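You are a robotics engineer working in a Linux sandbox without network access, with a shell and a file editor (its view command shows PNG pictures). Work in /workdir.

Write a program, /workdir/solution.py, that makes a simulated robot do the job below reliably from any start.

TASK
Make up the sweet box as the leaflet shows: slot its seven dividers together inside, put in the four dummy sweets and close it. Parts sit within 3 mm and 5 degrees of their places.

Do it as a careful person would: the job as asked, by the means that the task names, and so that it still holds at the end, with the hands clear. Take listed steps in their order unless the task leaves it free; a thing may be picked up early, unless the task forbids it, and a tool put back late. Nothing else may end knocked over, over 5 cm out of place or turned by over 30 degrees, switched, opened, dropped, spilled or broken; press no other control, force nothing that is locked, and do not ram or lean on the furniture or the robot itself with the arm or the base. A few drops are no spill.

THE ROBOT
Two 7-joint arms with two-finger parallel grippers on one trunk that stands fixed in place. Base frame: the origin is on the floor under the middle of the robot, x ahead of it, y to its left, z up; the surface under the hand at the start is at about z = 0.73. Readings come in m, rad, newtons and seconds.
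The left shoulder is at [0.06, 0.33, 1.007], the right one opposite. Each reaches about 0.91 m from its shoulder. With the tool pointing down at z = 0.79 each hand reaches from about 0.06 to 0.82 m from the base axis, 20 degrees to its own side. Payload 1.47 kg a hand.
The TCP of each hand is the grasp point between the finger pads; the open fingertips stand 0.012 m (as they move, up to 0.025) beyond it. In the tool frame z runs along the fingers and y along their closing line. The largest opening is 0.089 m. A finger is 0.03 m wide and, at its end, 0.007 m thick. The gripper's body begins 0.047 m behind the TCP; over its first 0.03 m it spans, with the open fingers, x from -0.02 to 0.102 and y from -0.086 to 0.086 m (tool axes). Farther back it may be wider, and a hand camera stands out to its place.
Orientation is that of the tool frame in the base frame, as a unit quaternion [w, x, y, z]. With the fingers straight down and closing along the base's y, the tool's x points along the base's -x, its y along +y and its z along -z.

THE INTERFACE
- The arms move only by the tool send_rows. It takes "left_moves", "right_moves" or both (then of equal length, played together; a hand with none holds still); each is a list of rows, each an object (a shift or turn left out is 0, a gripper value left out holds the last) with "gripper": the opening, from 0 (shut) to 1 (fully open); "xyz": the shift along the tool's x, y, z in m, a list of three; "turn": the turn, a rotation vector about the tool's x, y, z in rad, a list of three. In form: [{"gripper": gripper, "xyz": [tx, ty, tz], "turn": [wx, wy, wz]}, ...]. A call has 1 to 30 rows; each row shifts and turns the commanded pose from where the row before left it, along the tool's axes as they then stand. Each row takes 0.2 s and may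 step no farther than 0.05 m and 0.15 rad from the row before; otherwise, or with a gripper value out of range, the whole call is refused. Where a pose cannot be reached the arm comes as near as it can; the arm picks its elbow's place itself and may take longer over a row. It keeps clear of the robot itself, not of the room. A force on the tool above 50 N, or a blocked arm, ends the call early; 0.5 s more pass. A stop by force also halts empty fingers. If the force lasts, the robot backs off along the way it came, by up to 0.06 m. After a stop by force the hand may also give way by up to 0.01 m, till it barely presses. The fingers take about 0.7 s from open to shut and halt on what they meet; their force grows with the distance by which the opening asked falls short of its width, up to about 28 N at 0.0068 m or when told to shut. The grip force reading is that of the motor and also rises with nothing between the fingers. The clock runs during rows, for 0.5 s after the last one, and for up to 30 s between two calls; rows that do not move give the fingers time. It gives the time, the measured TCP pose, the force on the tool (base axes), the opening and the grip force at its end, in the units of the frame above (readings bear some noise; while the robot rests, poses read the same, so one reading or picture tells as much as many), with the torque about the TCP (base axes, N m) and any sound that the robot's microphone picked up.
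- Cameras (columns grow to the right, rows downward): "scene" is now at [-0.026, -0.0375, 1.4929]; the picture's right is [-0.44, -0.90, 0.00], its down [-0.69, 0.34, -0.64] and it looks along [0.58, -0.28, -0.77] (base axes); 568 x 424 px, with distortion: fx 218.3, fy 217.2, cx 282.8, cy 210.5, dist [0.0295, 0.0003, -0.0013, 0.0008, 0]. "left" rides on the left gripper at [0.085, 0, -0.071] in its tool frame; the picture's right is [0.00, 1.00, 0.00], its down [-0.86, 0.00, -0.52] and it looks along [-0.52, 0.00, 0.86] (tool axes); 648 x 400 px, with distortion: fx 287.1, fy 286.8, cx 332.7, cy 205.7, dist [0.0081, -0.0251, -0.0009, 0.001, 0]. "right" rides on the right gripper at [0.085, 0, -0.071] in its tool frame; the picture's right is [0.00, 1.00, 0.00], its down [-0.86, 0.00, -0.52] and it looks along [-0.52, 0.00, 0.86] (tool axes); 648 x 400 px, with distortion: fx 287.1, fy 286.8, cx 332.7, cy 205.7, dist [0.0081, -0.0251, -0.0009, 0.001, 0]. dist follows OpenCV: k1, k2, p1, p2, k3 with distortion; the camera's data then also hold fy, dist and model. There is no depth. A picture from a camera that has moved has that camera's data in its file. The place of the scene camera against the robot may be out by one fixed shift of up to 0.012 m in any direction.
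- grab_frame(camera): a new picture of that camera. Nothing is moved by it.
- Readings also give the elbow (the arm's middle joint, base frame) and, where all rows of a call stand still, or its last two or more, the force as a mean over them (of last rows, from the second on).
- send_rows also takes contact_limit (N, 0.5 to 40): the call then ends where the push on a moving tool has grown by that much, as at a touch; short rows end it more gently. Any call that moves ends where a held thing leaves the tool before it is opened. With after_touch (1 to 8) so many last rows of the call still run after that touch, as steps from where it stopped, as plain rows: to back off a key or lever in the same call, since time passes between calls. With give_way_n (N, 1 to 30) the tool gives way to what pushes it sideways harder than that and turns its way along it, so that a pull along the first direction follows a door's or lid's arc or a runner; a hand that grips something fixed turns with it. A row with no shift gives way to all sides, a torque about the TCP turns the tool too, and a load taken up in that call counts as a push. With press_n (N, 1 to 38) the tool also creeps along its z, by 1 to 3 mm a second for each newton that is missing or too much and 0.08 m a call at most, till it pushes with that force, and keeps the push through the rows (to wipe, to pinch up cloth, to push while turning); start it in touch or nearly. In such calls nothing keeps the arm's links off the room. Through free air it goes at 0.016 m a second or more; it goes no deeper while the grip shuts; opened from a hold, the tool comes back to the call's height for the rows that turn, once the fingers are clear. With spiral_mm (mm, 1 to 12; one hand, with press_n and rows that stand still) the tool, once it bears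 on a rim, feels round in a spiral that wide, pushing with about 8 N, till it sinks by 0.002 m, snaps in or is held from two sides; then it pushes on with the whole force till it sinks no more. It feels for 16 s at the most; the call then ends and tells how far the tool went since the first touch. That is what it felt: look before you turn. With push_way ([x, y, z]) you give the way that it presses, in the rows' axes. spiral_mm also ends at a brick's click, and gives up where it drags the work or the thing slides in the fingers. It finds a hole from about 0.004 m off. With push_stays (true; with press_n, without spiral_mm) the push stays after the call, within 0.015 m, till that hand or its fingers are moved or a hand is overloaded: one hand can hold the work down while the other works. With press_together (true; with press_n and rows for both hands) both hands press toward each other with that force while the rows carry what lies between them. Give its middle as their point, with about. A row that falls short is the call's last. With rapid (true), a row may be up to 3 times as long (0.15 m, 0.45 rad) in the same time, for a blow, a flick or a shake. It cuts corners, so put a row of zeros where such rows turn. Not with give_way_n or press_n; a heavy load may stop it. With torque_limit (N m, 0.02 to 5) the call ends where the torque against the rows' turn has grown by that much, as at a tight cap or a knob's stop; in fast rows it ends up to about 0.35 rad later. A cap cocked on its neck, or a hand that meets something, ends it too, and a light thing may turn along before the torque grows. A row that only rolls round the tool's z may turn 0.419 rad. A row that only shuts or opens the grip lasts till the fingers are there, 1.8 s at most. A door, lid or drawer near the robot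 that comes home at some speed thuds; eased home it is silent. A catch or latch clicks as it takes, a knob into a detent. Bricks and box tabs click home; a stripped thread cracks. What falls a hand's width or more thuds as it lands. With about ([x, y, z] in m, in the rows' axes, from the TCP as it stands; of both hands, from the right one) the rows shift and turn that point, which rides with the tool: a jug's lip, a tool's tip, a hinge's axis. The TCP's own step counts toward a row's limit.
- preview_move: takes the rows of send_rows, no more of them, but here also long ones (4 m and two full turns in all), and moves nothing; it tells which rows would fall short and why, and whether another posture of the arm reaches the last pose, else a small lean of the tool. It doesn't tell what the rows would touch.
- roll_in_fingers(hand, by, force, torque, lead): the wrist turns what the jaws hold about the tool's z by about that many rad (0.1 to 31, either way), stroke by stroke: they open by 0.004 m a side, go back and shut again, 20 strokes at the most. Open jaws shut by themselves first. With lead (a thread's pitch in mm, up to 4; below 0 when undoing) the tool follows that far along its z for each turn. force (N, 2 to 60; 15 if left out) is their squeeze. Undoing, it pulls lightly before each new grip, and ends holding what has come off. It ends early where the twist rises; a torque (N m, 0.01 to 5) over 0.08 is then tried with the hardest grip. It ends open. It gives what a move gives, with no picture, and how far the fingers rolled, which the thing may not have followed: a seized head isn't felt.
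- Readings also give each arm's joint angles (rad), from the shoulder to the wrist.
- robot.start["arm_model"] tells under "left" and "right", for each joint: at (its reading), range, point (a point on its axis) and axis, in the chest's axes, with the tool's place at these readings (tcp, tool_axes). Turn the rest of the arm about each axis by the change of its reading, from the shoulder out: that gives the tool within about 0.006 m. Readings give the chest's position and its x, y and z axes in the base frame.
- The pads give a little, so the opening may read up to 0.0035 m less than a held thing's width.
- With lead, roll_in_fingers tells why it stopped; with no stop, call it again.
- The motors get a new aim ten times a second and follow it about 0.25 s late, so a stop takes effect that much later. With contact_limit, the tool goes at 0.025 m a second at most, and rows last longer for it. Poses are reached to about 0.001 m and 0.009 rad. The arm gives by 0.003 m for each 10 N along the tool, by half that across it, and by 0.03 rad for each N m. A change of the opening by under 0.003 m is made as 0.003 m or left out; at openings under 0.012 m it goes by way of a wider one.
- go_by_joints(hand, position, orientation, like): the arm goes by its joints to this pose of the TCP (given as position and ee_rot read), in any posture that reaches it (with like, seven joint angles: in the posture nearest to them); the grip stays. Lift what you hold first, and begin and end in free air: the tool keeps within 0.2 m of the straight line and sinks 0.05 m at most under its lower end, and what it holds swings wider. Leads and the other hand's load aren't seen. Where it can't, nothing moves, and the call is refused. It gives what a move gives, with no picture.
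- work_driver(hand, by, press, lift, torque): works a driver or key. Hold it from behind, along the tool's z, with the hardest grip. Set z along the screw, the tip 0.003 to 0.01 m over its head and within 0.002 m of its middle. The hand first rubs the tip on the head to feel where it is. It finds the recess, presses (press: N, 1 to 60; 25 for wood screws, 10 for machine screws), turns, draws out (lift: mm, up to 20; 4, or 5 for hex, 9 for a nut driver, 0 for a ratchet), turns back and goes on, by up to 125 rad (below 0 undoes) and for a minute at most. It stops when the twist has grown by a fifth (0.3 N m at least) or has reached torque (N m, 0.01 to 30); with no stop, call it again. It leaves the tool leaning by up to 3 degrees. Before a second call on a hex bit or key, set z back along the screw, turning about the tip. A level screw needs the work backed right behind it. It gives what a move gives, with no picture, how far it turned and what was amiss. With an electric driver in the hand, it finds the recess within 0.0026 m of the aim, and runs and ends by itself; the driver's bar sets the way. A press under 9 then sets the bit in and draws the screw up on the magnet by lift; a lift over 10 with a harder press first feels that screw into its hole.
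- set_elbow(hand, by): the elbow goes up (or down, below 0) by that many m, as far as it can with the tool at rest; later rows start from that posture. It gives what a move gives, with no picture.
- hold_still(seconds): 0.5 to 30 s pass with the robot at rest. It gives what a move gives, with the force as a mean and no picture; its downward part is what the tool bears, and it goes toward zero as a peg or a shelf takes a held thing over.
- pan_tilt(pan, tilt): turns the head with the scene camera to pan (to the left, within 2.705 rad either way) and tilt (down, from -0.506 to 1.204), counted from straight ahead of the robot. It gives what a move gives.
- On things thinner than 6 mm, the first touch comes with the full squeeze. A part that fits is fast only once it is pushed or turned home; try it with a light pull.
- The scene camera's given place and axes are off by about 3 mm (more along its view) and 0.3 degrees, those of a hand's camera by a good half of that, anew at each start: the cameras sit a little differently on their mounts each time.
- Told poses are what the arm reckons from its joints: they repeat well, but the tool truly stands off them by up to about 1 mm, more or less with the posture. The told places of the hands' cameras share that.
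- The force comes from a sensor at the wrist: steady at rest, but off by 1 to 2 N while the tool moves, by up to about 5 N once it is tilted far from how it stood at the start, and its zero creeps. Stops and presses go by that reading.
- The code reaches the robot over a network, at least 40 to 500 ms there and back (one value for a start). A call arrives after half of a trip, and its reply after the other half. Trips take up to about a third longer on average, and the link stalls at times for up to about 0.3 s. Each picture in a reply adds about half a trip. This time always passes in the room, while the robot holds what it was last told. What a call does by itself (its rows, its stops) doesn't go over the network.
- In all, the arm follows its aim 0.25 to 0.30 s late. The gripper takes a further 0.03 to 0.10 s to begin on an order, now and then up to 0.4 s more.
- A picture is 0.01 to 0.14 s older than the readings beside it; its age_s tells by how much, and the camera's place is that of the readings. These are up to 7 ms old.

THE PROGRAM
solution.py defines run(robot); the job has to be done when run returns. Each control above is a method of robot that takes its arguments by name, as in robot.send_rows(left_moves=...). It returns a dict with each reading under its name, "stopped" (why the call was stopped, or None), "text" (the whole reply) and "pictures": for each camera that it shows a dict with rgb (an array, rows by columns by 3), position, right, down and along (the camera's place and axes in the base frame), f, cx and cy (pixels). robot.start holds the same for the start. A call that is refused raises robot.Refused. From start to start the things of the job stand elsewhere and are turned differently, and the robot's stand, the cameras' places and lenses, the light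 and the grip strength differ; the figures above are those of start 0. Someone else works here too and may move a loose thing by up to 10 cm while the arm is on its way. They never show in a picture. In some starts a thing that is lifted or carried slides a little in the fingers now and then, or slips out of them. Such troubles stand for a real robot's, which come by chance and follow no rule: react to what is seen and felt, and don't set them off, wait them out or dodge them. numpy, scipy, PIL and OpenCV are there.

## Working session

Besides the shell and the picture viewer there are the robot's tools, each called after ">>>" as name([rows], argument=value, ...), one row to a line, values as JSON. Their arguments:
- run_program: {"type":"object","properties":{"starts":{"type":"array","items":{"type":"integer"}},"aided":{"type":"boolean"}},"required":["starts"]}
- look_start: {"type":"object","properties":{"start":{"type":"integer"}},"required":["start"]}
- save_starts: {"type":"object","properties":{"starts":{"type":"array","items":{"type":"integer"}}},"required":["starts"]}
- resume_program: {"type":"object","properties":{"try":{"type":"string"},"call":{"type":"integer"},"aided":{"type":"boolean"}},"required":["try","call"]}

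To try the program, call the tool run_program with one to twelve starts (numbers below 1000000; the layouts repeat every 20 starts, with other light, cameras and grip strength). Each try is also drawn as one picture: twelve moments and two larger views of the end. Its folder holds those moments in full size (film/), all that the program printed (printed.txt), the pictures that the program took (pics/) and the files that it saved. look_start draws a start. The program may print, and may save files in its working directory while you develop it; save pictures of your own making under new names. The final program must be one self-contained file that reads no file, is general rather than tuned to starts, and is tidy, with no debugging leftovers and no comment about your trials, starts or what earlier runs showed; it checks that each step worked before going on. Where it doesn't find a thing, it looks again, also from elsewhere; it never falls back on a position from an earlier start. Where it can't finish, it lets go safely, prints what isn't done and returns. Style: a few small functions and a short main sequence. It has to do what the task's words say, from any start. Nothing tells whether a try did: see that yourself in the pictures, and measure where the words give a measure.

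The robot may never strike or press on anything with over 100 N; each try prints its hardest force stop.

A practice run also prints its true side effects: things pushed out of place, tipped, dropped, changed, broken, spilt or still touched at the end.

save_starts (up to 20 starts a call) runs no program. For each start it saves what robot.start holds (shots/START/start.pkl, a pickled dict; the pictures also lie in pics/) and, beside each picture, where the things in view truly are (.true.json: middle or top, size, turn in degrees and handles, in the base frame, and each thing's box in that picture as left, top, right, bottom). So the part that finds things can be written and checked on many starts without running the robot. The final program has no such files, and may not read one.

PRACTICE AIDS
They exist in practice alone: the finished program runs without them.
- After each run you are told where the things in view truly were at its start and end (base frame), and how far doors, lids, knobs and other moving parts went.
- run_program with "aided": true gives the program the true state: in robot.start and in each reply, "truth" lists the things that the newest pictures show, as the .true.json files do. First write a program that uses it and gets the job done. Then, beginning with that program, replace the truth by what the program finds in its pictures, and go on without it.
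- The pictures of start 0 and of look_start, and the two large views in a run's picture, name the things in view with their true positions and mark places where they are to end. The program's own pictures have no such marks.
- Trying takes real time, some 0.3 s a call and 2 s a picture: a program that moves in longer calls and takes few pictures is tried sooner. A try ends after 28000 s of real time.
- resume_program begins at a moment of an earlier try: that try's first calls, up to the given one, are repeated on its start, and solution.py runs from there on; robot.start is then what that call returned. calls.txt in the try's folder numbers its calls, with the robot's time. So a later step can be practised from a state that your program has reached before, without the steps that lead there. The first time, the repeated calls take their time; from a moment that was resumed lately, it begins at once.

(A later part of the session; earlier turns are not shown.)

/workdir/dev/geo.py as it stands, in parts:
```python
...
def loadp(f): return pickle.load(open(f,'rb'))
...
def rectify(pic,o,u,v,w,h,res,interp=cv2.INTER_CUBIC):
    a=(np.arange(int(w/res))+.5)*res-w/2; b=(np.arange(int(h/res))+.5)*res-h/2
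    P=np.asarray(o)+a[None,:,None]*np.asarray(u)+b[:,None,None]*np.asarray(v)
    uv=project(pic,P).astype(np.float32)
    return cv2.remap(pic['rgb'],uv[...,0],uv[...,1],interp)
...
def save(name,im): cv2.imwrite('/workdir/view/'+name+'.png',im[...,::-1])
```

>>> run_program(starts=[29,38,42], aided=true)

```text
start 29: the program ran to its end; ended at 152 s after 101 calls; force stops 0; side effects: none; picture: runs/010_start29/film.png
truly, at the start (base frame, m): long divider middle [0.478, 0.18, 0.751], turned -90.0 degrees; long divider middle [0.586, 0.18, 0.751], turned -90.0 degrees; long divider middle [0.658, 0.18, 0.751], turned -90.0 degrees; short divider middle [0.442, 0.18, 0.751], turned -90.0 degrees; short divider middle [0.514, 0.18, 0.751], turned -90.0 degrees; short divider middle [0.55, 0.18, 0.751], turned -90.0 degrees; short divider middle [0.622, 0.18, 0.751], turned -90.0 degrees; green dummy sweet middle [0.65, 0.035, 0.753], turned 90.0 degrees; blue dummy sweet middle [0.637, -0.21, 0.753], turned -37.0 degrees; green dummy sweet middle [0.634, -0.151, 0.753], turned -134.0 degrees; blue dummy sweet middle [0.65, -0.025, 0.753], turned 90.0 degrees; window lid middle [0.484, -0.308, 0.758], turned 143.0 degrees; sweet box middle [0.515, -0.055, 0.755], turned -90.0 degrees; divider board middle [0.55, -0.055, 0.739], turned -90.0 degrees
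truly, at the end (base frame, m): long divider middle [0.484, -0.055, 0.754], turned -90.0 degrees; long divider middle [0.518, -0.055, 0.754], turned -90.0 degrees; long divider middle [0.553, -0.055, 0.754], turned -90.0 degrees; short divider middle [0.519, -0.107, 0.754], turned -180.0 degrees; short divider middle [0.519, -0.073, 0.754], turned -180.0 degrees; short divider middle [0.518, -0.038, 0.754], turned -180.0 degrees; short divider middle [0.587, 0.094, 0.746], turned -133.0 degrees; green dummy sweet middle [0.65, 0.035, 0.753], turned 90.0 degrees; blue dummy sweet middle [0.637, -0.21, 0.753], turned -37.0 degrees; green dummy sweet middle [0.634, -0.151, 0.753], turned -134.0 degrees; blue dummy sweet middle [0.65, -0.025, 0.753], turned 90.0 degrees; window lid middle [0.484, -0.308, 0.758], turned 143.0 degrees; sweet box middle [0.518, -0.056, 0.755], turned -90.0 degrees; divider board middle [0.55, -0.055, 0.739], turned -90.0 degrees; sweet box leaflet middle [0.822, -0.087, 0.863], turned -87.0 degrees

start 38: the program ran to its end; ended at 168 s after 101 calls; force stops 0; side effects: none; picture: runs/010_start38/film.png
truly, at the start (base frame, m): long divider middle [0.378, 0.03, 0.751], turned -90.0 degrees; long divider middle [0.486, 0.03, 0.751], turned -90.0 degrees; long divider middle [0.558, 0.03, 0.751], turned -90.0 degrees; short divider middle [0.342, 0.03, 0.751], turned -90.0 degrees; short divider middle [0.414, 0.03, 0.751], turned -90.0 degrees; short divider middle [0.45, 0.03, 0.751], turned -90.0 degrees; short divider middle [0.522, 0.03, 0.751], turned -90.0 degrees; green dummy sweet middle [0.574, -0.093, 0.753], turned 125.0 degrees; blue dummy sweet middle [0.552, -0.396, 0.753], turned -172.0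 degrees; green dummy sweet middle [0.577, -0.243, 0.753], turned -121.0 degrees; blue dummy sweet middle [0.567, -0.322, 0.753], turned 129.0 degrees; window lid middle [0.428, -0.497, 0.758], turned 93.0 degrees; sweet box middle [0.415, -0.205, 0.755], turned -90.0 degrees; divider board middle [0.45, -0.205, 0.739], turned -90.0 degrees
truly, at the end (base frame, m): long divider middle [0.379, 0.029, 0.757], turned -91.0 degrees; long divider middle [0.416, -0.205, 0.754], turned -90.0 degrees; long divider middle [0.45, -0.205, 0.754], turned -90.0 degrees; short divider middle [0.416, -0.256, 0.754], turned 0.0 degrees; short divider middle [0.416, -0.221, 0.754], turned -1.0 degrees; short divider middle [0.416, -0.188, 0.754], turned 0.0 degrees; short divider middle [0.416, -0.154, 0.754], turned 0.0 degrees; green dummy sweet middle [0.574, -0.093, 0.753], turned 125.0 degrees; blue dummy sweet middle [0.552, -0.396, 0.753], turned -172.0 degrees; green dummy sweet middle [0.577, -0.243, 0.753], turned -121.0 degrees; blue dummy sweet middle [0.567, -0.322, 0.753], turned 129.0 degrees; window lid middle [0.428, -0.497, 0.758], turned 93.0 degrees; sweet box middle [0.416, -0.205, 0.755], turned -90.0 degrees; divider board middle [0.45, -0.205, 0.739], turned -90.0 degrees; sweet box leaflet middle [0.752, -0.195, 0.863], turned -93.0 degrees

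start 42: the program ran to its end; ended at 150 s after 99 calls; force stops 0; side effects: none; picture: runs/010_start42/film.png
truly, at the start (base frame, m): long divider middle [0.328, 0.08, 0.751], turned -90.0 degrees; long divider middle [0.436, 0.08, 0.751], turned -90.0 degrees; long divider middle [0.508, 0.08, 0.751], turned -90.0 degrees; short divider middle [0.292, 0.08, 0.751], turned -90.0 degrees; short divider middle [0.364, 0.08, 0.751], turned -90.0 degrees; short divider middle [0.4, 0.08, 0.751], turned -90.0 degrees; short divider middle [0.472, 0.08, 0.751], turned -90.0 degrees; green dummy sweet middle [0.535, -0.341, 0.753], turned 69.0 degrees; blue dummy sweet middle [0.506, -0.276, 0.753], turned 46.0 degrees; green dummy sweet middle [0.5, -0.185, 0.753], turned 90.0 degrees; blue dummy sweet middle [0.512, -0.11, 0.753], turned 124.0 degrees; window lid middle [0.373, -0.43, 0.758], turned -177.0 degrees; sweet box leaflet middle [0.692, -0.156, 0.863], turned -97.0 degrees; divider board middle [0.4, -0.155, 0.739], turned -90.0 degrees; sweet box middle [0.365, -0.155, 0.755], turned -90.0 degrees
truly, at the end (base frame, m): long divider middle [0.332, -0.156, 0.754], turned -90.0 degrees; long divider middle [0.366, -0.156, 0.754], turned -90.0 degrees; long divider middle [0.4, -0.156, 0.754], turned -90.0 degrees; short divider middle [0.366, -0.207, 0.754], turned 0.0 degrees; short divider middle [0.366, -0.173, 0.754], turned 0.0 degrees; short divider middle [0.365, -0.139, 0.754], turned 0.0 degrees; short divider middle [0.366, -0.105, 0.754], turned 0.0 degrees; green dummy sweet middle [0.535, -0.341, 0.753], turned 69.0 degrees; blue dummy sweet middle [0.506, -0.276, 0.753], turned 46.0 degrees; green dummy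 sweet middle [0.5, -0.185, 0.753], turned 90.0 degrees; blue dummy sweet middle [0.512, -0.11, 0.753], turned 124.0 degrees; window lid middle [0.373, -0.43, 0.758], turned -177.0 degrees; sweet box middle [0.365, -0.156, 0.755], turned -90.0 degrees; divider board middle [0.4, -0.155, 0.739], turned -90.0 degrees; sweet box leaflet middle [0.692, -0.156, 0.863], turned -97.0 degrees
```

```bash
cd /workdir/dev; python3 events.py $(cd ../runs; ls -d 010*) | grep -v 'new .*0\.75[46]\] .* [012] hand dist 0.0[45]' | cut -c1-150 | head -80
```

```text
== 010_start29
   3 new sweet box leaflet [0.822, -0.087, 0.863] -87.0 0 hand dist 0.437 t 7.1
   67 new short divider [0.518, -0.073, 0.754] -180.0 3 hand dist 0.050 t 99.4
   93 STOP stopped in row 9 (left hand): the held thing left the tool; the commanded pose is now the measured one
   93 new short divider [0.587, 0.094, 0.746] -133.0 94 hand dist 0.094 t 139.5
== 010_start38
   3 new sweet box leaflet [0.752, -0.195, 0.863] -93.0 0 hand dist 0.437 t 7.5
   8 STOP stopped in row 2 (right hand): the held thing left the tool; the commanded pose is now the measured one
   8 new long divider [0.379, 0.03, 0.757] -91.0 4 hand dist 0.072 t 14.0
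   9 STOP stopped in row 1 (right hand): the held thing left the tool; the commanded pose is now the measured one
   34 slide long divider [0.4, 0.2, 25.2] -> [0.6, 0.7, 27.6] 0 -> 0 z 0.8126
== 010_start42
   46 slide short divider [-0.2, -0.3, 22.5] -> [-0.7, 0.4, 24.4] 0 -> 0 z 0.8294
   61 slide short divider [0.4, 0.2, 22.5] -> [0.2, -0.3, 25.7] 0 -> 0 z 0.8297
```

```bash
cd /workdir; ls; ls dev runs; cat dev/base.py; cat dev/ex4.py
```

```text
dev
pics
runs
shots
solution.py
start0
view
dev:
base.py
bundle.py
bundle_x.pkl
events.py
ex1.py
ex2.py
ex3.py
ex4.py
ex5.py
ex6.py
ex7.py
geo.py
mont.py
spy.py

runs:
002_start8
003_start8
005_start1
005_start11
005_start4
006_start1
007_start1
008_start15
008_start18
008_start2
008_start5
008_start6
008_start9
009_start21
009_start22
009_start24
009_start25
009_start26
009_start29
009_start31
009_start35
009_start38
009_start41
009_start42
009_start44
010_start29
010_start38
010_start42
import numpy as np, cv2, pickle, json
_print = print
def print(*a):
    with open("log.txt", "a") as f: _print(*a, file=f)
from scipy.spatial.transform import Rotation as Rot

def quat_R(q):
    return Rot.from_quat([q[1], q[2], q[3], q[0]]).as_matrix()
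def R_quat(R):
    q = Rot.from_matrix(R).as_quat()
    return [q[3], q[0], q[1], q[2]]
def rot(axis, deg):
    return Rot.from_euler(axis, deg, degrees=True).as_matrix()
DOWN = np.diag([-1.0, 1.0, -1.0])
def down(yaw=0, pitch=0):
    """pitch>0: fingers point forward (away from the camera side)"""
    return rot('z', yaw) @ rot('y', -pitch) @ DOWN
CAM_P = np.array([0.085, 0, -0.071])

class Bot:
    def __init__(s, robot):
        s.r = robot; s.last = robot.start; s.n = 0
    def pose(s, h):
        return np.array(s.last[h + '_position']), quat_R(s.last[h + '_ee_rot'])
    def rows(s, p0, R0, p1, R1, step=0.04, turn=0.12, n=None):
        rv = Rot.from_matrix(R0.T @ R1).as_rotvec()
        n = n or max(1, int(np.ceil(max(np.linalg.norm(p1 - p0) / step, np.linalg.norm(rv) / turn))))
        out = []
        for i in range(n):
            Ri = R0 @ Rot.from_rotvec(rv * i / n).as_matrix()
            out.append({'xyz': (Ri.T @ (p1 - p0) / n).tolist(), 'turn': (rv / n).tolist()})
        return out
    def send(s, h, rows, **kw):
        for i in range(0, len(rows), 30):
            s.last = s.r.send_rows(**{h + '_moves': rows[i:i + 30]}, **kw)
            if s.last['stopped']:
                print('stopped:', s.last['stopped']); break
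        return s.last
    def move(s, h, p, R=None, grip=None, step=0.04, **kw):
        p0, R0 = s.pose(h)
        R = R0 if R is None else R
        p = np.array(p, float)
        rows = s.rows(p0, R0, p, R, step)
        if grip is not None: rows[0]['gripper'] = grip
        s.send(h, rows, **kw)
        p1, R1 = s.pose(h)
        print(h, 'move', np.round(p, 4), 'err mm', np.round((p1 - p) * 1e3, 1), 'deg', np.round(np.degrees(Rot.from_matrix(R1 @ R.T).as_rotvec()), 2), 'F', s.last[h + '_ft_force'], 'w', s.last[h+'_gripper_width'], 't', s.last['clock'], list(s.last['pictures']) if s.last.get('pictures') else None)
        return s.last
    def grip(s, h, g):
        s.send(h, [{'gripper': g}])
        print(h, 'grip', g, 'w', s.last[h + '_gripper_width'], 'f', s.last[h + '_grip_force'])
    def snap(s, cam, name):
        r = s.r.grab_frame(camera=cam)
        pic = r['pictures'][cam]
        d = dict(pic=pic, truth=r.get('truth'), read={k: v for k, v in s.last.items() if k not in ('pictures', 'truth')})
        pickle.dump(d, open(name + '.pkl', 'wb'))
        return pic
    def cam_at(s, h, c, R):
        return s.move(h, np.array(c) - R @ CAM_P, R)

def things(truth, name):
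    if isinstance(truth, dict): truth = truth['things']
    return [t for t in truth if name in t['name']]
SH = {'left': np.array([0.06, 0.33]), 'right': np.array([0.06, -0.33])}
SG = {'left': 1, 'right': -1}
def settle(b, h, p, R):
    for i in range(5):
        b.send(h, [{'xyz': [0, 0, 0]}])
        p0, R0 = b.pose(h)
        e = np.array(p) - p0; rv = Rot.from_matrix(R0.T @ R).as_rotvec()
        if abs(e).max() < 0.00055 and abs(rv).max() < 0.0055: break
        b.send(h, [{'xyz': (R0.T @ e * 0.8).tolist(), 'turn': (rv * 0.8).tolist()}])
    print('  settle', i, (e * 1e3).round(1), np.degrees(rv).round(2))
def push(b, h, d, lim, step=0.003):
    n = max(1, int(np.ceil(d / step)))
    b.send(h, [{'xyz': [0, 0, d / n]}] * n, contact_limit=lim)
    print('  push', b.last[h + '_position'], b.last[h + '_ft_force'], b.last[h + '_torque'], [l for l in b.last['text'].split('\n') if 'sound' in l or 'heard' in l])
def tru(b, name):
    r = b.r.grab_frame(camera='scene')
    for t in things(r['truth'], name): print('   T', t)
def best(*pts):
    return min(SH, key=lambda h: max(np.linalg.norm(np.array(p)[:2] - SH[h]) for p in pts))
def park(b, h):
    p, R = b.pose(h)
    b.move(h, [p[0], p[1], max(p[2], 0.9)])
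    b.move(h, [0.33, SG[h] * 0.45, 1.0], down(SG[h] * 45))
def run(robot):
    b = Bot(robot)
    tr = robot.start['truth']
    box = np.array([t for t in tr if t['name'] == 'sweet box'][0]['centre'])
    longs = things(tr, 'long div'); shorts = things(tr, 'short div')
    h = best(box + [0.034, 0.05, 0], box + [0.034, -0.05, 0], *[t['centre'] for t in longs])
    o = 'left' if h == 'right' else 'right'
    park(b, o); s = SG[h]
    TIP = 0.0245
    for k, t in enumerate(longs + shorts):
        c = t['centre']; R = down(s * 90); depth = 0.011 if k < 3 else 0.008
        b.move(h, [c[0], c[1], 0.83], R, grip=0.25)
        if k in (0, 3): b.snap(h, f'rack{k}')
        b.move(h, [c[0], c[1], 0.763 - depth + TIP], R)
        settle(b, h, [c[0], c[1], 0.763 - depth + TIP], R)
        b.grip(h, 0)
        b.move(h, [c[0], c[1], 0.83], R)
        if k < 3: g = box + [(k - 1) * 0.034, 0, 0]
        else: g = box + [0, (k - 4.5) * 0.034, 0]; R = down(0)
        z = 0.772 + 0.003 + 0.024 - depth + TIP
        b.move(h, [g[0], g[1], 0.83], R)
        b.move(h, [g[0], g[1], z], R)
        settle(b, h, [g[0], g[1], z], R)
        b.snap(h, f'over{k}')
        push(b, h, 0.04, 4)
        b.grip(h, 0.16)
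        b.move(h, [g[0], g[1], 0.81], R)
        b.snap(h, f'after{k}')
        if k >= 3:
            b.grip(h, 0)
            push(b, h, 0.03, 5)
            b.move(h, [g[0], g[1], 0.82], R)
    tru(b, 'divider')
    cells = {'blue': [(0.017, 0.034), (-0.017, -0.034)], 'green': [(0.017, -0.034), (-0.017, 0.034)]}
    for k, t in enumerate(things(tr, 'dummy')):
        c = np.array(t['centre'])
        h2 = best(c, box)
        if h2 != h: park(b, h); h = h2
        g = box[:2] + cells[t['name'].split()[0]].pop()
        R = down(0); top = t['foot_top_z'][1]
        b.move(h, [c[0], c[1], 0.85], R, grip=0.5)
        b.snap(h, f'sweet{k}')
        b.move(h, [c[0], c[1], top - 0.008 + TIP], R)
        b.grip(h, 0.2)
        b.move(h, [c[0], c[1], 0.83], R)
        b.move(h, [g[0], g[1], 0.83], R)
        settle(b, h, [g[0], g[1], 0.82], R)
        b.snap(h, f'sover{k}')
        push(b, h, 0.04, 3)
        b.grip(h, 0.4)
        b.move(h, [g[0], g[1], 0.84], R)
    b.snap(h, 'filled')
    tru(b, 'dummy')
    t = things(tr, 'lid')[0]; c = np.array(t['centre'])
    if h != 'right': park(b, h); h = 'right'
    R = down(-((-t['yaw']) % 180))
    b.move(h, [c[0], c[1], 0.86], R, grip=0.5)
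    b.snap(h, 'lid')
    b.move(h, [c[0], c[1], 0.81], R)
    push(b, h, 0.04, 2)
    b.send(h, [{'xyz': [0, 0, -0.004]}])
    b.grip(h, 0)
    b.snap(h, 'lidgrip')
    b.move(h, [c[0], c[1], 0.85], R)
    b.move(h, [box[0], box[1], 0.85], down(-90))
    settle(b, h, [box[0], box[1], 0.83], down(-90))
    b.snap(h, 'lidover')
    push(b, h, 0.05, 6)
    b.grip(h, 0.5)
    b.move(h, [box[0], box[1], 0.88], down(-90))
    b.snap(h, 'done')
    tru(b, '')
    park(b, h)
```

```bash
cd /workdir/dev; cat geo.py mont.py spy.py events.py; cat bundle.py
```

```text
import numpy as np, cv2, pickle
def loadp(f): return pickle.load(open(f,'rb'))
def project(pic, P):
    P=np.asarray(P,float)
    d=P-np.asarray(pic['position'])
    z=d@np.asarray(pic['along']); x=d@np.asarray(pic['right'])/z; y=d@np.asarray(pic['down'])/z
    k1,k2,p1,p2,k3=pic['dist']; r2=x*x+y*y
    k=1+r2*(k1+r2*(k2+r2*k3))
    xd=x*k+2*p1*x*y+p2*(r2+2*x*x); yd=y*k+p1*(r2+2*y*y)+2*p2*x*y
    uv=np.stack([pic['f']*xd+pic['cx'],pic['fy']*yd+pic['cy']],-1)
    uv[(z<0.01)|(r2>2.6)]=-1e4
    return uv
def rectify(pic,o,u,v,w,h,res,interp=cv2.INTER_CUBIC):
    a=(np.arange(int(w/res))+.5)*res-w/2; b=(np.arange(int(h/res))+.5)*res-h/2
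    P=np.asarray(o)+a[None,:,None]*np.asarray(u)+b[:,None,None]*np.asarray(v)
    uv=project(pic,P).astype(np.float32)
    return cv2.remap(pic['rgb'],uv[...,0],uv[...,1],interp)
def grid(im,w,h,res,step=0.01):
    im=im.copy()
    for k in range(-40,41):
        x=int(round((k*step+w/2)/res)); y=int(round((k*step+h/2)/res))
        if 0<=x<im.shape[1]:
            im[:12,x]=(0,255,255); im[::6,x]=(0,255,255); cv2.putText(im,str(int(round(k*step*1000))),(x+2,22),0,0.35,(0,255,255))
        if 0<=y<im.shape[0]:
            im[y,:12]=(0,255,255); im[y,::6]=(0,255,255); cv2.putText(im,str(int(round(k*step*1000))),(12,y),0,0.35,(0,255,255))
    return im
def save(name,im): cv2.imwrite('/workdir/view/'+name+'.png',im[...,::-1])
import sys, pickle
from PIL import Image
import numpy as np
def load(f):
    if f.endswith('.pkl'): return Image.fromarray(pickle.load(open(f,'rb'))['pic']['rgb'])
    return Image.open(f).convert('RGB')
out=sys.argv[1]; cols=int(sys.argv[2]); sc=float(sys.argv[3]); rot=int(sys.argv[4]); fs=sys.argv[5:]
ims=[load(f).rotate(rot) for f in fs]
ims=[i.resize((int(i.width*sc),int(i.height*sc)),Image.LANCZOS) for i in ims]
w=max(i.width for i in ims);h=max(i.height for i in ims)
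W=Image.new('RGB',(w*cols,h*((len(ims)+cols-1)//cols)))
for k,i in enumerate(ims): W.paste(i,((k%cols)*w,(k//cols)*h))
W.save('/workdir/view/'+out+'.png')
class Spy:
    """Development wrapper: logs every call with its readings and the truth."""
    def __init__(s, robot):
        s._r = robot; s.start = robot.start; s.Refused = robot.Refused; s._n = 0
        s._f = open('trace.jsonl', 'w'); s._log('start', {}, robot.start)
    def _log(s, name, kw, r):
        d = {k: v for k, v in r.items() if k not in ('pictures', 'arm_model', 'text')}
        s._f.write(json.dumps(dict(n=s._n, call=name, kw=kw, r=d), default=lambda o: np.asarray(o).tolist()) + '\n'); s._f.flush()
    def __getattr__(s, name):
        f = getattr(s._r, name)
        def g(**kw):
            r = f(**kw); s._n += 1; s._log(name, kw, r); return r
        return g
import json,sys,numpy as np
from base import quat_R
def load(run): return [json.loads(l) for l in open(f'/workdir/runs/{run}/trace.jsonl')]
def events(run,verbose=False):
    L=load(run); st={}; known=[]; out=[]
    for e in L:
        r=e['r']
        st.update({k:v for k,v in r.items() if k!='truth'})
        if r.get('stopped') and 'as was asked' not in r['stopped']: out.append((e['n'],'STOP',r['stopped'][:150]))
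        for k in r:
            if 'sound' in k or 'heard' in k or 'micro' in k: out.append((e['n'],k,r[k]))
        T=r.get('truth')
        if not T: continue
        held=None
        for h in('left','right'):
            if st[h+'_grip_force']>5 and st[h+'_gripper_width']>0.001:
                p=np.array(st[h+'_position']);R=quat_R(st[h+'_ee_rot'])
                c=[t for t in T if np.linalg.norm(np.array(t['centre'])-p-R[:,2]*0.03)<0.016 and t['name']!='sweet box']
                if c:
                    t=min(c,key=lambda t:np.linalg.norm(np.array(t['centre'])-p-R[:,2]*0.028)); held=t
                    o=R.T@(np.array(t['centre'])-p)*1e3
                    key=(h,t['name']); 
                    if st.get('ref') is None or st['ref'][0]!=key: st['ref']=(key,o,t['tilt'])
                    elif abs(o-st['ref'][1]).max()>1.6 or abs(t['tilt']-st['ref'][2])>1:
                        out.append((e['n'],'slide',t['name'],st['ref'][1].round(1).tolist(),'->',o.round(1).tolist(),st['ref'][2],'->',t['tilt'],'z',p[2])); st['ref']=(key,o,t['tilt'])
        if all(st[h+'_grip_force']<5 for h in('left','right')): st['ref']=None
        for t in T:
            if t is held: continue
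            same=[k for k in known if k['name']==t['name'] and np.linalg.norm(np.array(k['centre'])-t['centre'])<0.003]
            if same: same[0].update(t); continue
            known.append(dict(t))
            near=min(np.linalg.norm(np.array(st[h+'_position'])-t['centre']) for h in('left','right'))
            if e['n']>0 and (near>0.045 or verbose): out.append((e['n'],'new',t['name'],t['centre'],t['yaw'],t['tilt'],'hand dist %.3f'%near, 't',st['clock']))
    return out
if __name__=='__main__':
    for run in sys.argv[1:]:
        print('==',run)
        for o in events(run): print('  ',*o)
import numpy as np, cv2, pickle, glob
from scipy.spatial.transform import Rotation as Rot
from scipy.optimize import least_squares
from geo import loadp, save
from base import quat_R
def proj(pic,Q):
    z=Q[...,2]; x=Q[...,0]/z; y=Q[...,1]/z
    k1,k2,p1,p2,k3=pic['dist']; r2=x*x+y*y
    k=1+r2*(k1+r2*(k2+r2*k3))
    xd=x*k+2*p1*x*y+p2*(r2+2*x*x); yd=y*k+p1*(r2+2*y*y)+2*p2*x*y
    return np.stack([pic['f']*xd+pic['cx'],pic['fy']*yd+pic['cy']],-1)
def camR(pic):
    return Rot.from_matrix(np.stack([pic['right'],pic['down'],pic['along']],1)).as_matrix()
Ms=[];Ps=[]
for f in glob.glob('/workdir/shots/*/start.pkl'):
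    s=loadp(f)
    for h in ('left','right'):
        R=quat_R(s[h+'_ee_rot']); p=s['pictures'][h]
        Ms.append(R.T@camR(p)); Ps.append(R.T@(p['position']-np.array(s[h+'_position'])))
MR=Rot.from_matrix(Ms).mean().as_matrix(); MP=np.mean(Ps,0)
print(MR.round(5),MP.round(5),np.std(Ps,0), np.degrees(np.arcsin(MR[0,2])))
def search(img,uv,n,reach):
    t=np.arange(-reach-1,reach+1.01,0.25)
    g=(uv[:,None]+t[None,:,None]*n[:,None]).astype(np.float32)
    pr=cv2.remap(img,g[...,0],g[...,1],cv2.INTER_LINEAR,borderMode=cv2.BORDER_REPLICATE)
    d=(pr[:,8:]-pr[:,:-8]); tt=t[4:-4]
    k=np.clip(d.argmax(1),1,d.shape[1]-2); i=np.arange(len(k))
    a,b,c=d[i,k-1],d[i,k],d[i,k+1]
    off=np.clip(0.5*(a-c)/np.minimum(a-2*b+c,-1e-6),-1,1)
    return uv+(tt[k]+off*0.25)[:,None]*n,b
def finger_pts(g,w):
    zp,xp,zf,xf,th,dw=g
    P=[];T=[];O=[]
    for s in(-1,1):
        y=s*(w/2+dw)
        for u in np.linspace(-0.011,0.011,10): P.append([u,y,zp]);T.append([1,0,0]);O.append([0,-s,1])
        for u in np.linspace(0.004,0.03,10): P.append([-xp,y,zp-u]);T.append([0,0,1]);O.append([-1,-s,0])
        for u in np.linspace(0.002,0.02,10): P.append([xf,y+s*th,zf-u]);T.append([0,0,1]);O.append([1,s,0])
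        for u in np.linspace(0.003,0.006,4): P.append([xf,y+s*u,zf]);T.append([0,1,0]);O.append([1,0,1])
    return map(np.array,(P,T,O))
def box_pts(g,c):
    a,b,z=g;P=[];T=[];O=[]
    for s in(-1,1):
        for u in np.linspace(-0.085,0.085,30): P.append([s*a,u,z]);T.append([0,1,0]);O.append([-s,0,-0.0])
        for u in np.linspace(-0.064,0.064,24): P.append([u,s*b,z]);T.append([1,0,0]);O.append([0,-s,-0.0])
    return np.array(P)+[c[0],c[1],0],np.array(T),np.array(O)
def normals(pic,Q,T,O):
    uv=proj(pic,Q); t=proj(pic,Q+1e-4*T)-uv; o=proj(pic,Q+1e-4*O)-uv
    n=np.stack([-t[:,1],t[:,0]],1); n/=np.linalg.norm(n,axis=1)[:,None]
    return uv,n*np.sign((n*o).sum(1))[:,None]
sets=[]
for run,c in (('005_start1',(0.415,-0.105)),('005_start4',(0.365,-0.055)),('005_start11',(0.415,-0.055))):
    for h in('left','right'):
        sets.append((c,[loadp(f'/workdir/runs/{run}/{h}_{i}.pkl')['pic'] for i in range(5)]))
def unpack(x):
    return x[:6],x[6:9],x[9:9+36].reshape(6,6),x[45:].reshape(6,5,6)
x0=np.r_[0.0115,0.015,0.012,0.016,0.007,0, 0.069,0.0905,0.772,np.zeros(36+180)]
def Qs(x,k,i):
    fg,bg,m,e=unpack(x); c,pics=sets[k]; pic=pics[i]
    dR=Rot.from_rotvec(m[k,3:]).as_matrix()
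    Rc=MR@dR; pc=MP+MR@m[k,:3]
    P,T,O=finger_pts(fg,0.0888)
    F=((P-pc)@Rc,T@Rc,O@Rc)
    Rt=camR(pic)@MR.T; pt=pic['position']-Rt@MP
    Rt=Rot.from_rotvec(e[k,i,3:]).as_matrix()@Rt; pt=pt+e[k,i,:3]
    P,T,O=box_pts(bg,c); Rw=Rt@Rc; pw=pt+Rt@pc
    vis=((pw-P)*O).sum(1)>0.002
    return F,((P-pw)@Rw,T@Rw,O@Rw),vis
x=x0.copy()
for reach in (12,6,3,2):
    obs={}
    for k in range(6):
        for i in range(5):
            pic=sets[k][1][i]; rgb=cv2.GaussianBlur(pic['rgb'].astype(np.float32),(0,0),0.7)
            F,B,vis=Qs(x,k,i)
            uv,n=normals(pic,*F); e,s=search(np.log(rgb.max(2)+15),uv,n,reach); ok=s>0.2
            uv2,n2=normals(pic,*B); e2,s2=search(rgb[...,2].copy(),uv2,n2,reach)
            dark=cv2.dilate((rgb.max(2)<55).astype(np.uint8),np.ones((9,9)))
            ins=(uv2[:,0]>3)&(uv2[:,0]<644)&(uv2[:,1]>3)&(uv2[:,1]<396)
            ok2=(s2>12)&vis&ins&(dark[np.clip(uv2[:,1],0,399).astype(int),np.clip(uv2[:,0],0,647).astype(int)]==0)
            obs[k,i]=(e,n,ok,e2,n2,ok2)
    def res(x,parts=False):
        r=[];r2=[]
        for (k,i),(e,n,ok,e2,n2,ok2) in obs.items():
            F,B,_=Qs(x,k,i); pic=sets[k][1][i]
            r.append(((proj(pic,F[0])-e)*n).sum(1)[ok]); r2.append(((proj(pic,B[0])-e2)*n2).sum(1)[ok2])
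        r=np.concatenate(r); r2=np.concatenate(r2)
        if parts: return r,r2
        f=lambda r: np.sign(r)*np.sqrt(2*np.log1p((r/0.4)**2/2))
        fg,bg,m,e=unpack(x)
        return np.r_[f(r)*0.3,f(r2)*0.6,(m/[.002,.002,.003,.003,.003,.003]).ravel(),(e/[.0005,.0005,.0005,.001,.001,.001]).ravel(),(x[:9]-x0[:9])/[.002,.002,.002,.002,.002,.001,.003,.003,.001]]
    sol=least_squares(res,x,x_scale=0.001,max_nfev=5); x=sol.x
    r,r2=res(x,True); print(reach,len(r),len(r2),np.median(abs(r)),np.median(abs(r2)),(x[:9]*1e3).round(2))
fg,bg,m,e=unpack(x)
np.set_printoptions(suppress=True,linewidth=160)
print((np.sqrt(np.diag(np.linalg.inv(sol.jac.T@sol.jac)))[:9]*1e3).round(2))
print((m*1e3).round(2)); print((e.mean(1)*1e3).round(2)); print((e.std(1)*1e3).round(2))
pickle.dump(x,open('bundle_x.pkl','wb'))
```

View /workdir/start0/pics/000_scene.png

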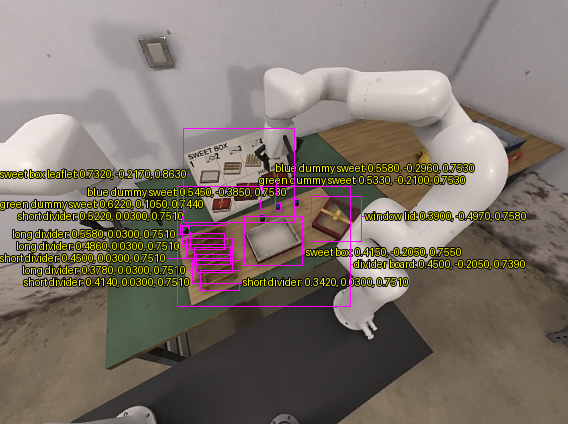

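```bash
cd /workdir/dev; ls ../shots/0 ../shots/0/pics; cat ../shots/7/pics/*scene.true.json | head -c 5000; python3 mont.py m 3 0.8 0 ../runs/008_start2/{rack0,over0,after0,over3,sweet0,sover0,filled,lid,lidover}.pkl
```

```text
../shots/0:
pics
start.pkl

../shots/0/pics:
000_left.json
000_left.png
000_left.true.json
000_right.json
000_right.png
000_right.true.json
000_scene.json
000_scene.png
000_scene.true.json
{"time_s": 0.0, "things": [{"name": "long divider", "centre": [0.428, 0.08, 0.751], "size": [0.175, 0.002, 0.024], "yaw": -90.0, "tilt": 0, "foot_top_z": [0.739, 0.763], "box": [183, 227, 235, 246]}, {"name": "long divider", "centre": [0.536, 0.08, 0.751], "size": [0.175, 0.002, 0.024], "yaw": -90.0, "tilt": 0, "foot_top_z": [0.739, 0.763], "box": [180, 205, 228, 222]}, {"name": "long divider", "centre": [0.608, 0.08, 0.751], "size": [0.175, 0.002, 0.024], "yaw": -90.0, "tilt": 0, "foot_top_z": [0.739, 0.763], "box": [178, 191, 224, 207]}, {"name": "short divider", "centre": [0.392, 0.08, 0.751], "size": [0.132, 0.002, 0.024], "yaw": -90.0, "tilt": 0, "foot_top_z": [0.739, 0.763], "box": [191, 238, 231, 253]}, {"name": "short divider", "centre": [0.464, 0.08, 0.751], "size": [0.132, 0.002, 0.024], "yaw": -90.0, "tilt": 0, "foot_top_z": [0.739, 0.763], "box": [188, 221, 227, 235]}, {"name": "short divider", "centre": [0.5, 0.08, 0.751], "size": [0.132, 0.002, 0.024], "yaw": -90.0, "tilt": 0, "foot_top_z": [0.739, 0.763], "box": [187, 214, 224, 227]}, {"name": "short divider", "centre": [0.572, 0.08, 0.751], "size": [0.132, 0.002, 0.024], "yaw": -90.0, "tilt": 0, "foot_top_z": [0.739, 0.763], "box": [185, 199, 220, 212]}, {"name": "green dummy sweet", "centre": [0.625, -0.043, 0.753], "size": [0.027, 0.027, 0.028], "yaw": -107.0, "tilt": 0, "foot_top_z": [0.739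, 0.766], "box": [228, 183, 235, 191]}, {"name": "blue dummy sweet", "centre": [0.609, -0.351, 0.753], "size": [0.027, 0.027, 0.028], "yaw": -94.0, "tilt": 0, "foot_top_z": [0.739, 0.766], "box": [299, 167, 305, 175]}, {"name": "green dummy sweet", "centre": [0.695, 0.109, 0.744], "size": [0.027, 0.027, 0.028], "yaw": -105.0, "tilt": 180, "foot_top_z": [0.73, 0.757], "box": [187, 182, 195, 190]}, {"name": "blue dummy sweet", "centre": [0.634, -0.096, 0.753], "size": [0.027, 0.027, 0.028], "yaw": -85.0, "tilt": 0, "foot_top_z": [0.739, 0.766], "box": [240, 179, 247, 187]}, {"name": "window lid", "centre": [0.507, -0.47, 0.758], "size": [0.188, 0.146, 0.039], "yaw": 10.0, "tilt": 0, "foot_top_z": [0.739, 0.778], "box": [310, 159, 367, 205]}, {"name": "sweet box", "centre": [0.465, -0.155, 0.755], "size": [0.188, 0.146, 0.033], "yaw": -90.0, "tilt": 0, "foot_top_z": [0.739, 0.772], "box": [241, 187, 300, 234]}, {"name": "divider board", "centre": [0.5, -0.155, 0.739], "size": [0.69, 0.29, 0.018], "yaw": -90.0, "tilt": 0, "foot_top_z": [0.73, 0.748], "box": [173, 159, 362, 267]}, {"name": "sweet box leaflet", "centre": [0.807, -0.184, 0.863], "size": [0.42, 0.193, 0.265], "yaw": -92.0, "tilt": 0, "foot_top_z": [0.73, 0.995], "box": [186, 84, 302, 179]}]}
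```

View /workdir/view/m.png

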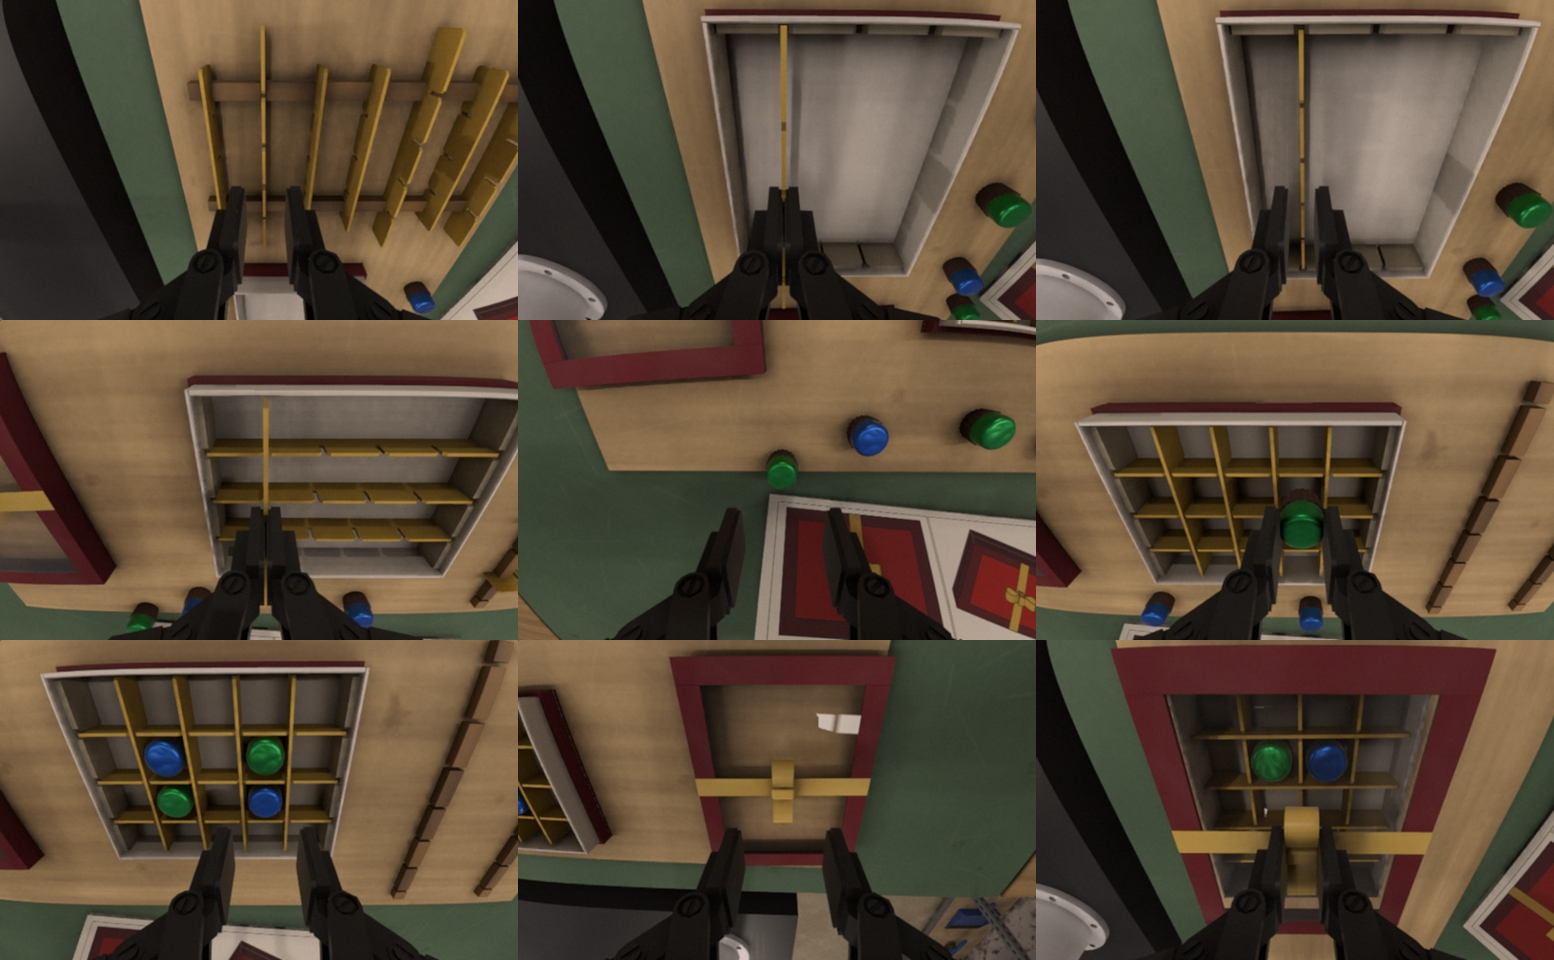

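```bash
cd /workdir/dev; cat > t1.py <<'E'
from geo import *
import json
ims=[]
for s in range(20,40):
    st=loadp(f'/workdir/shots/{s}/start.pkl'); pic=st['pictures']['scene']
    im=rectify(pic,[0.55,-0.1,0.745],[0,-1,0],[-1,0,0],1.1,0.7,0.003)
    cv2.putText(im,str(s),(5,20),0,0.6,(255,255,0),2); ims.append(im)
save('m',np.vstack([np.hstack(ims[i:i+4]) for i in range(0,20,4)]))
E
python3 t1.py
```

```text
(no output)
```

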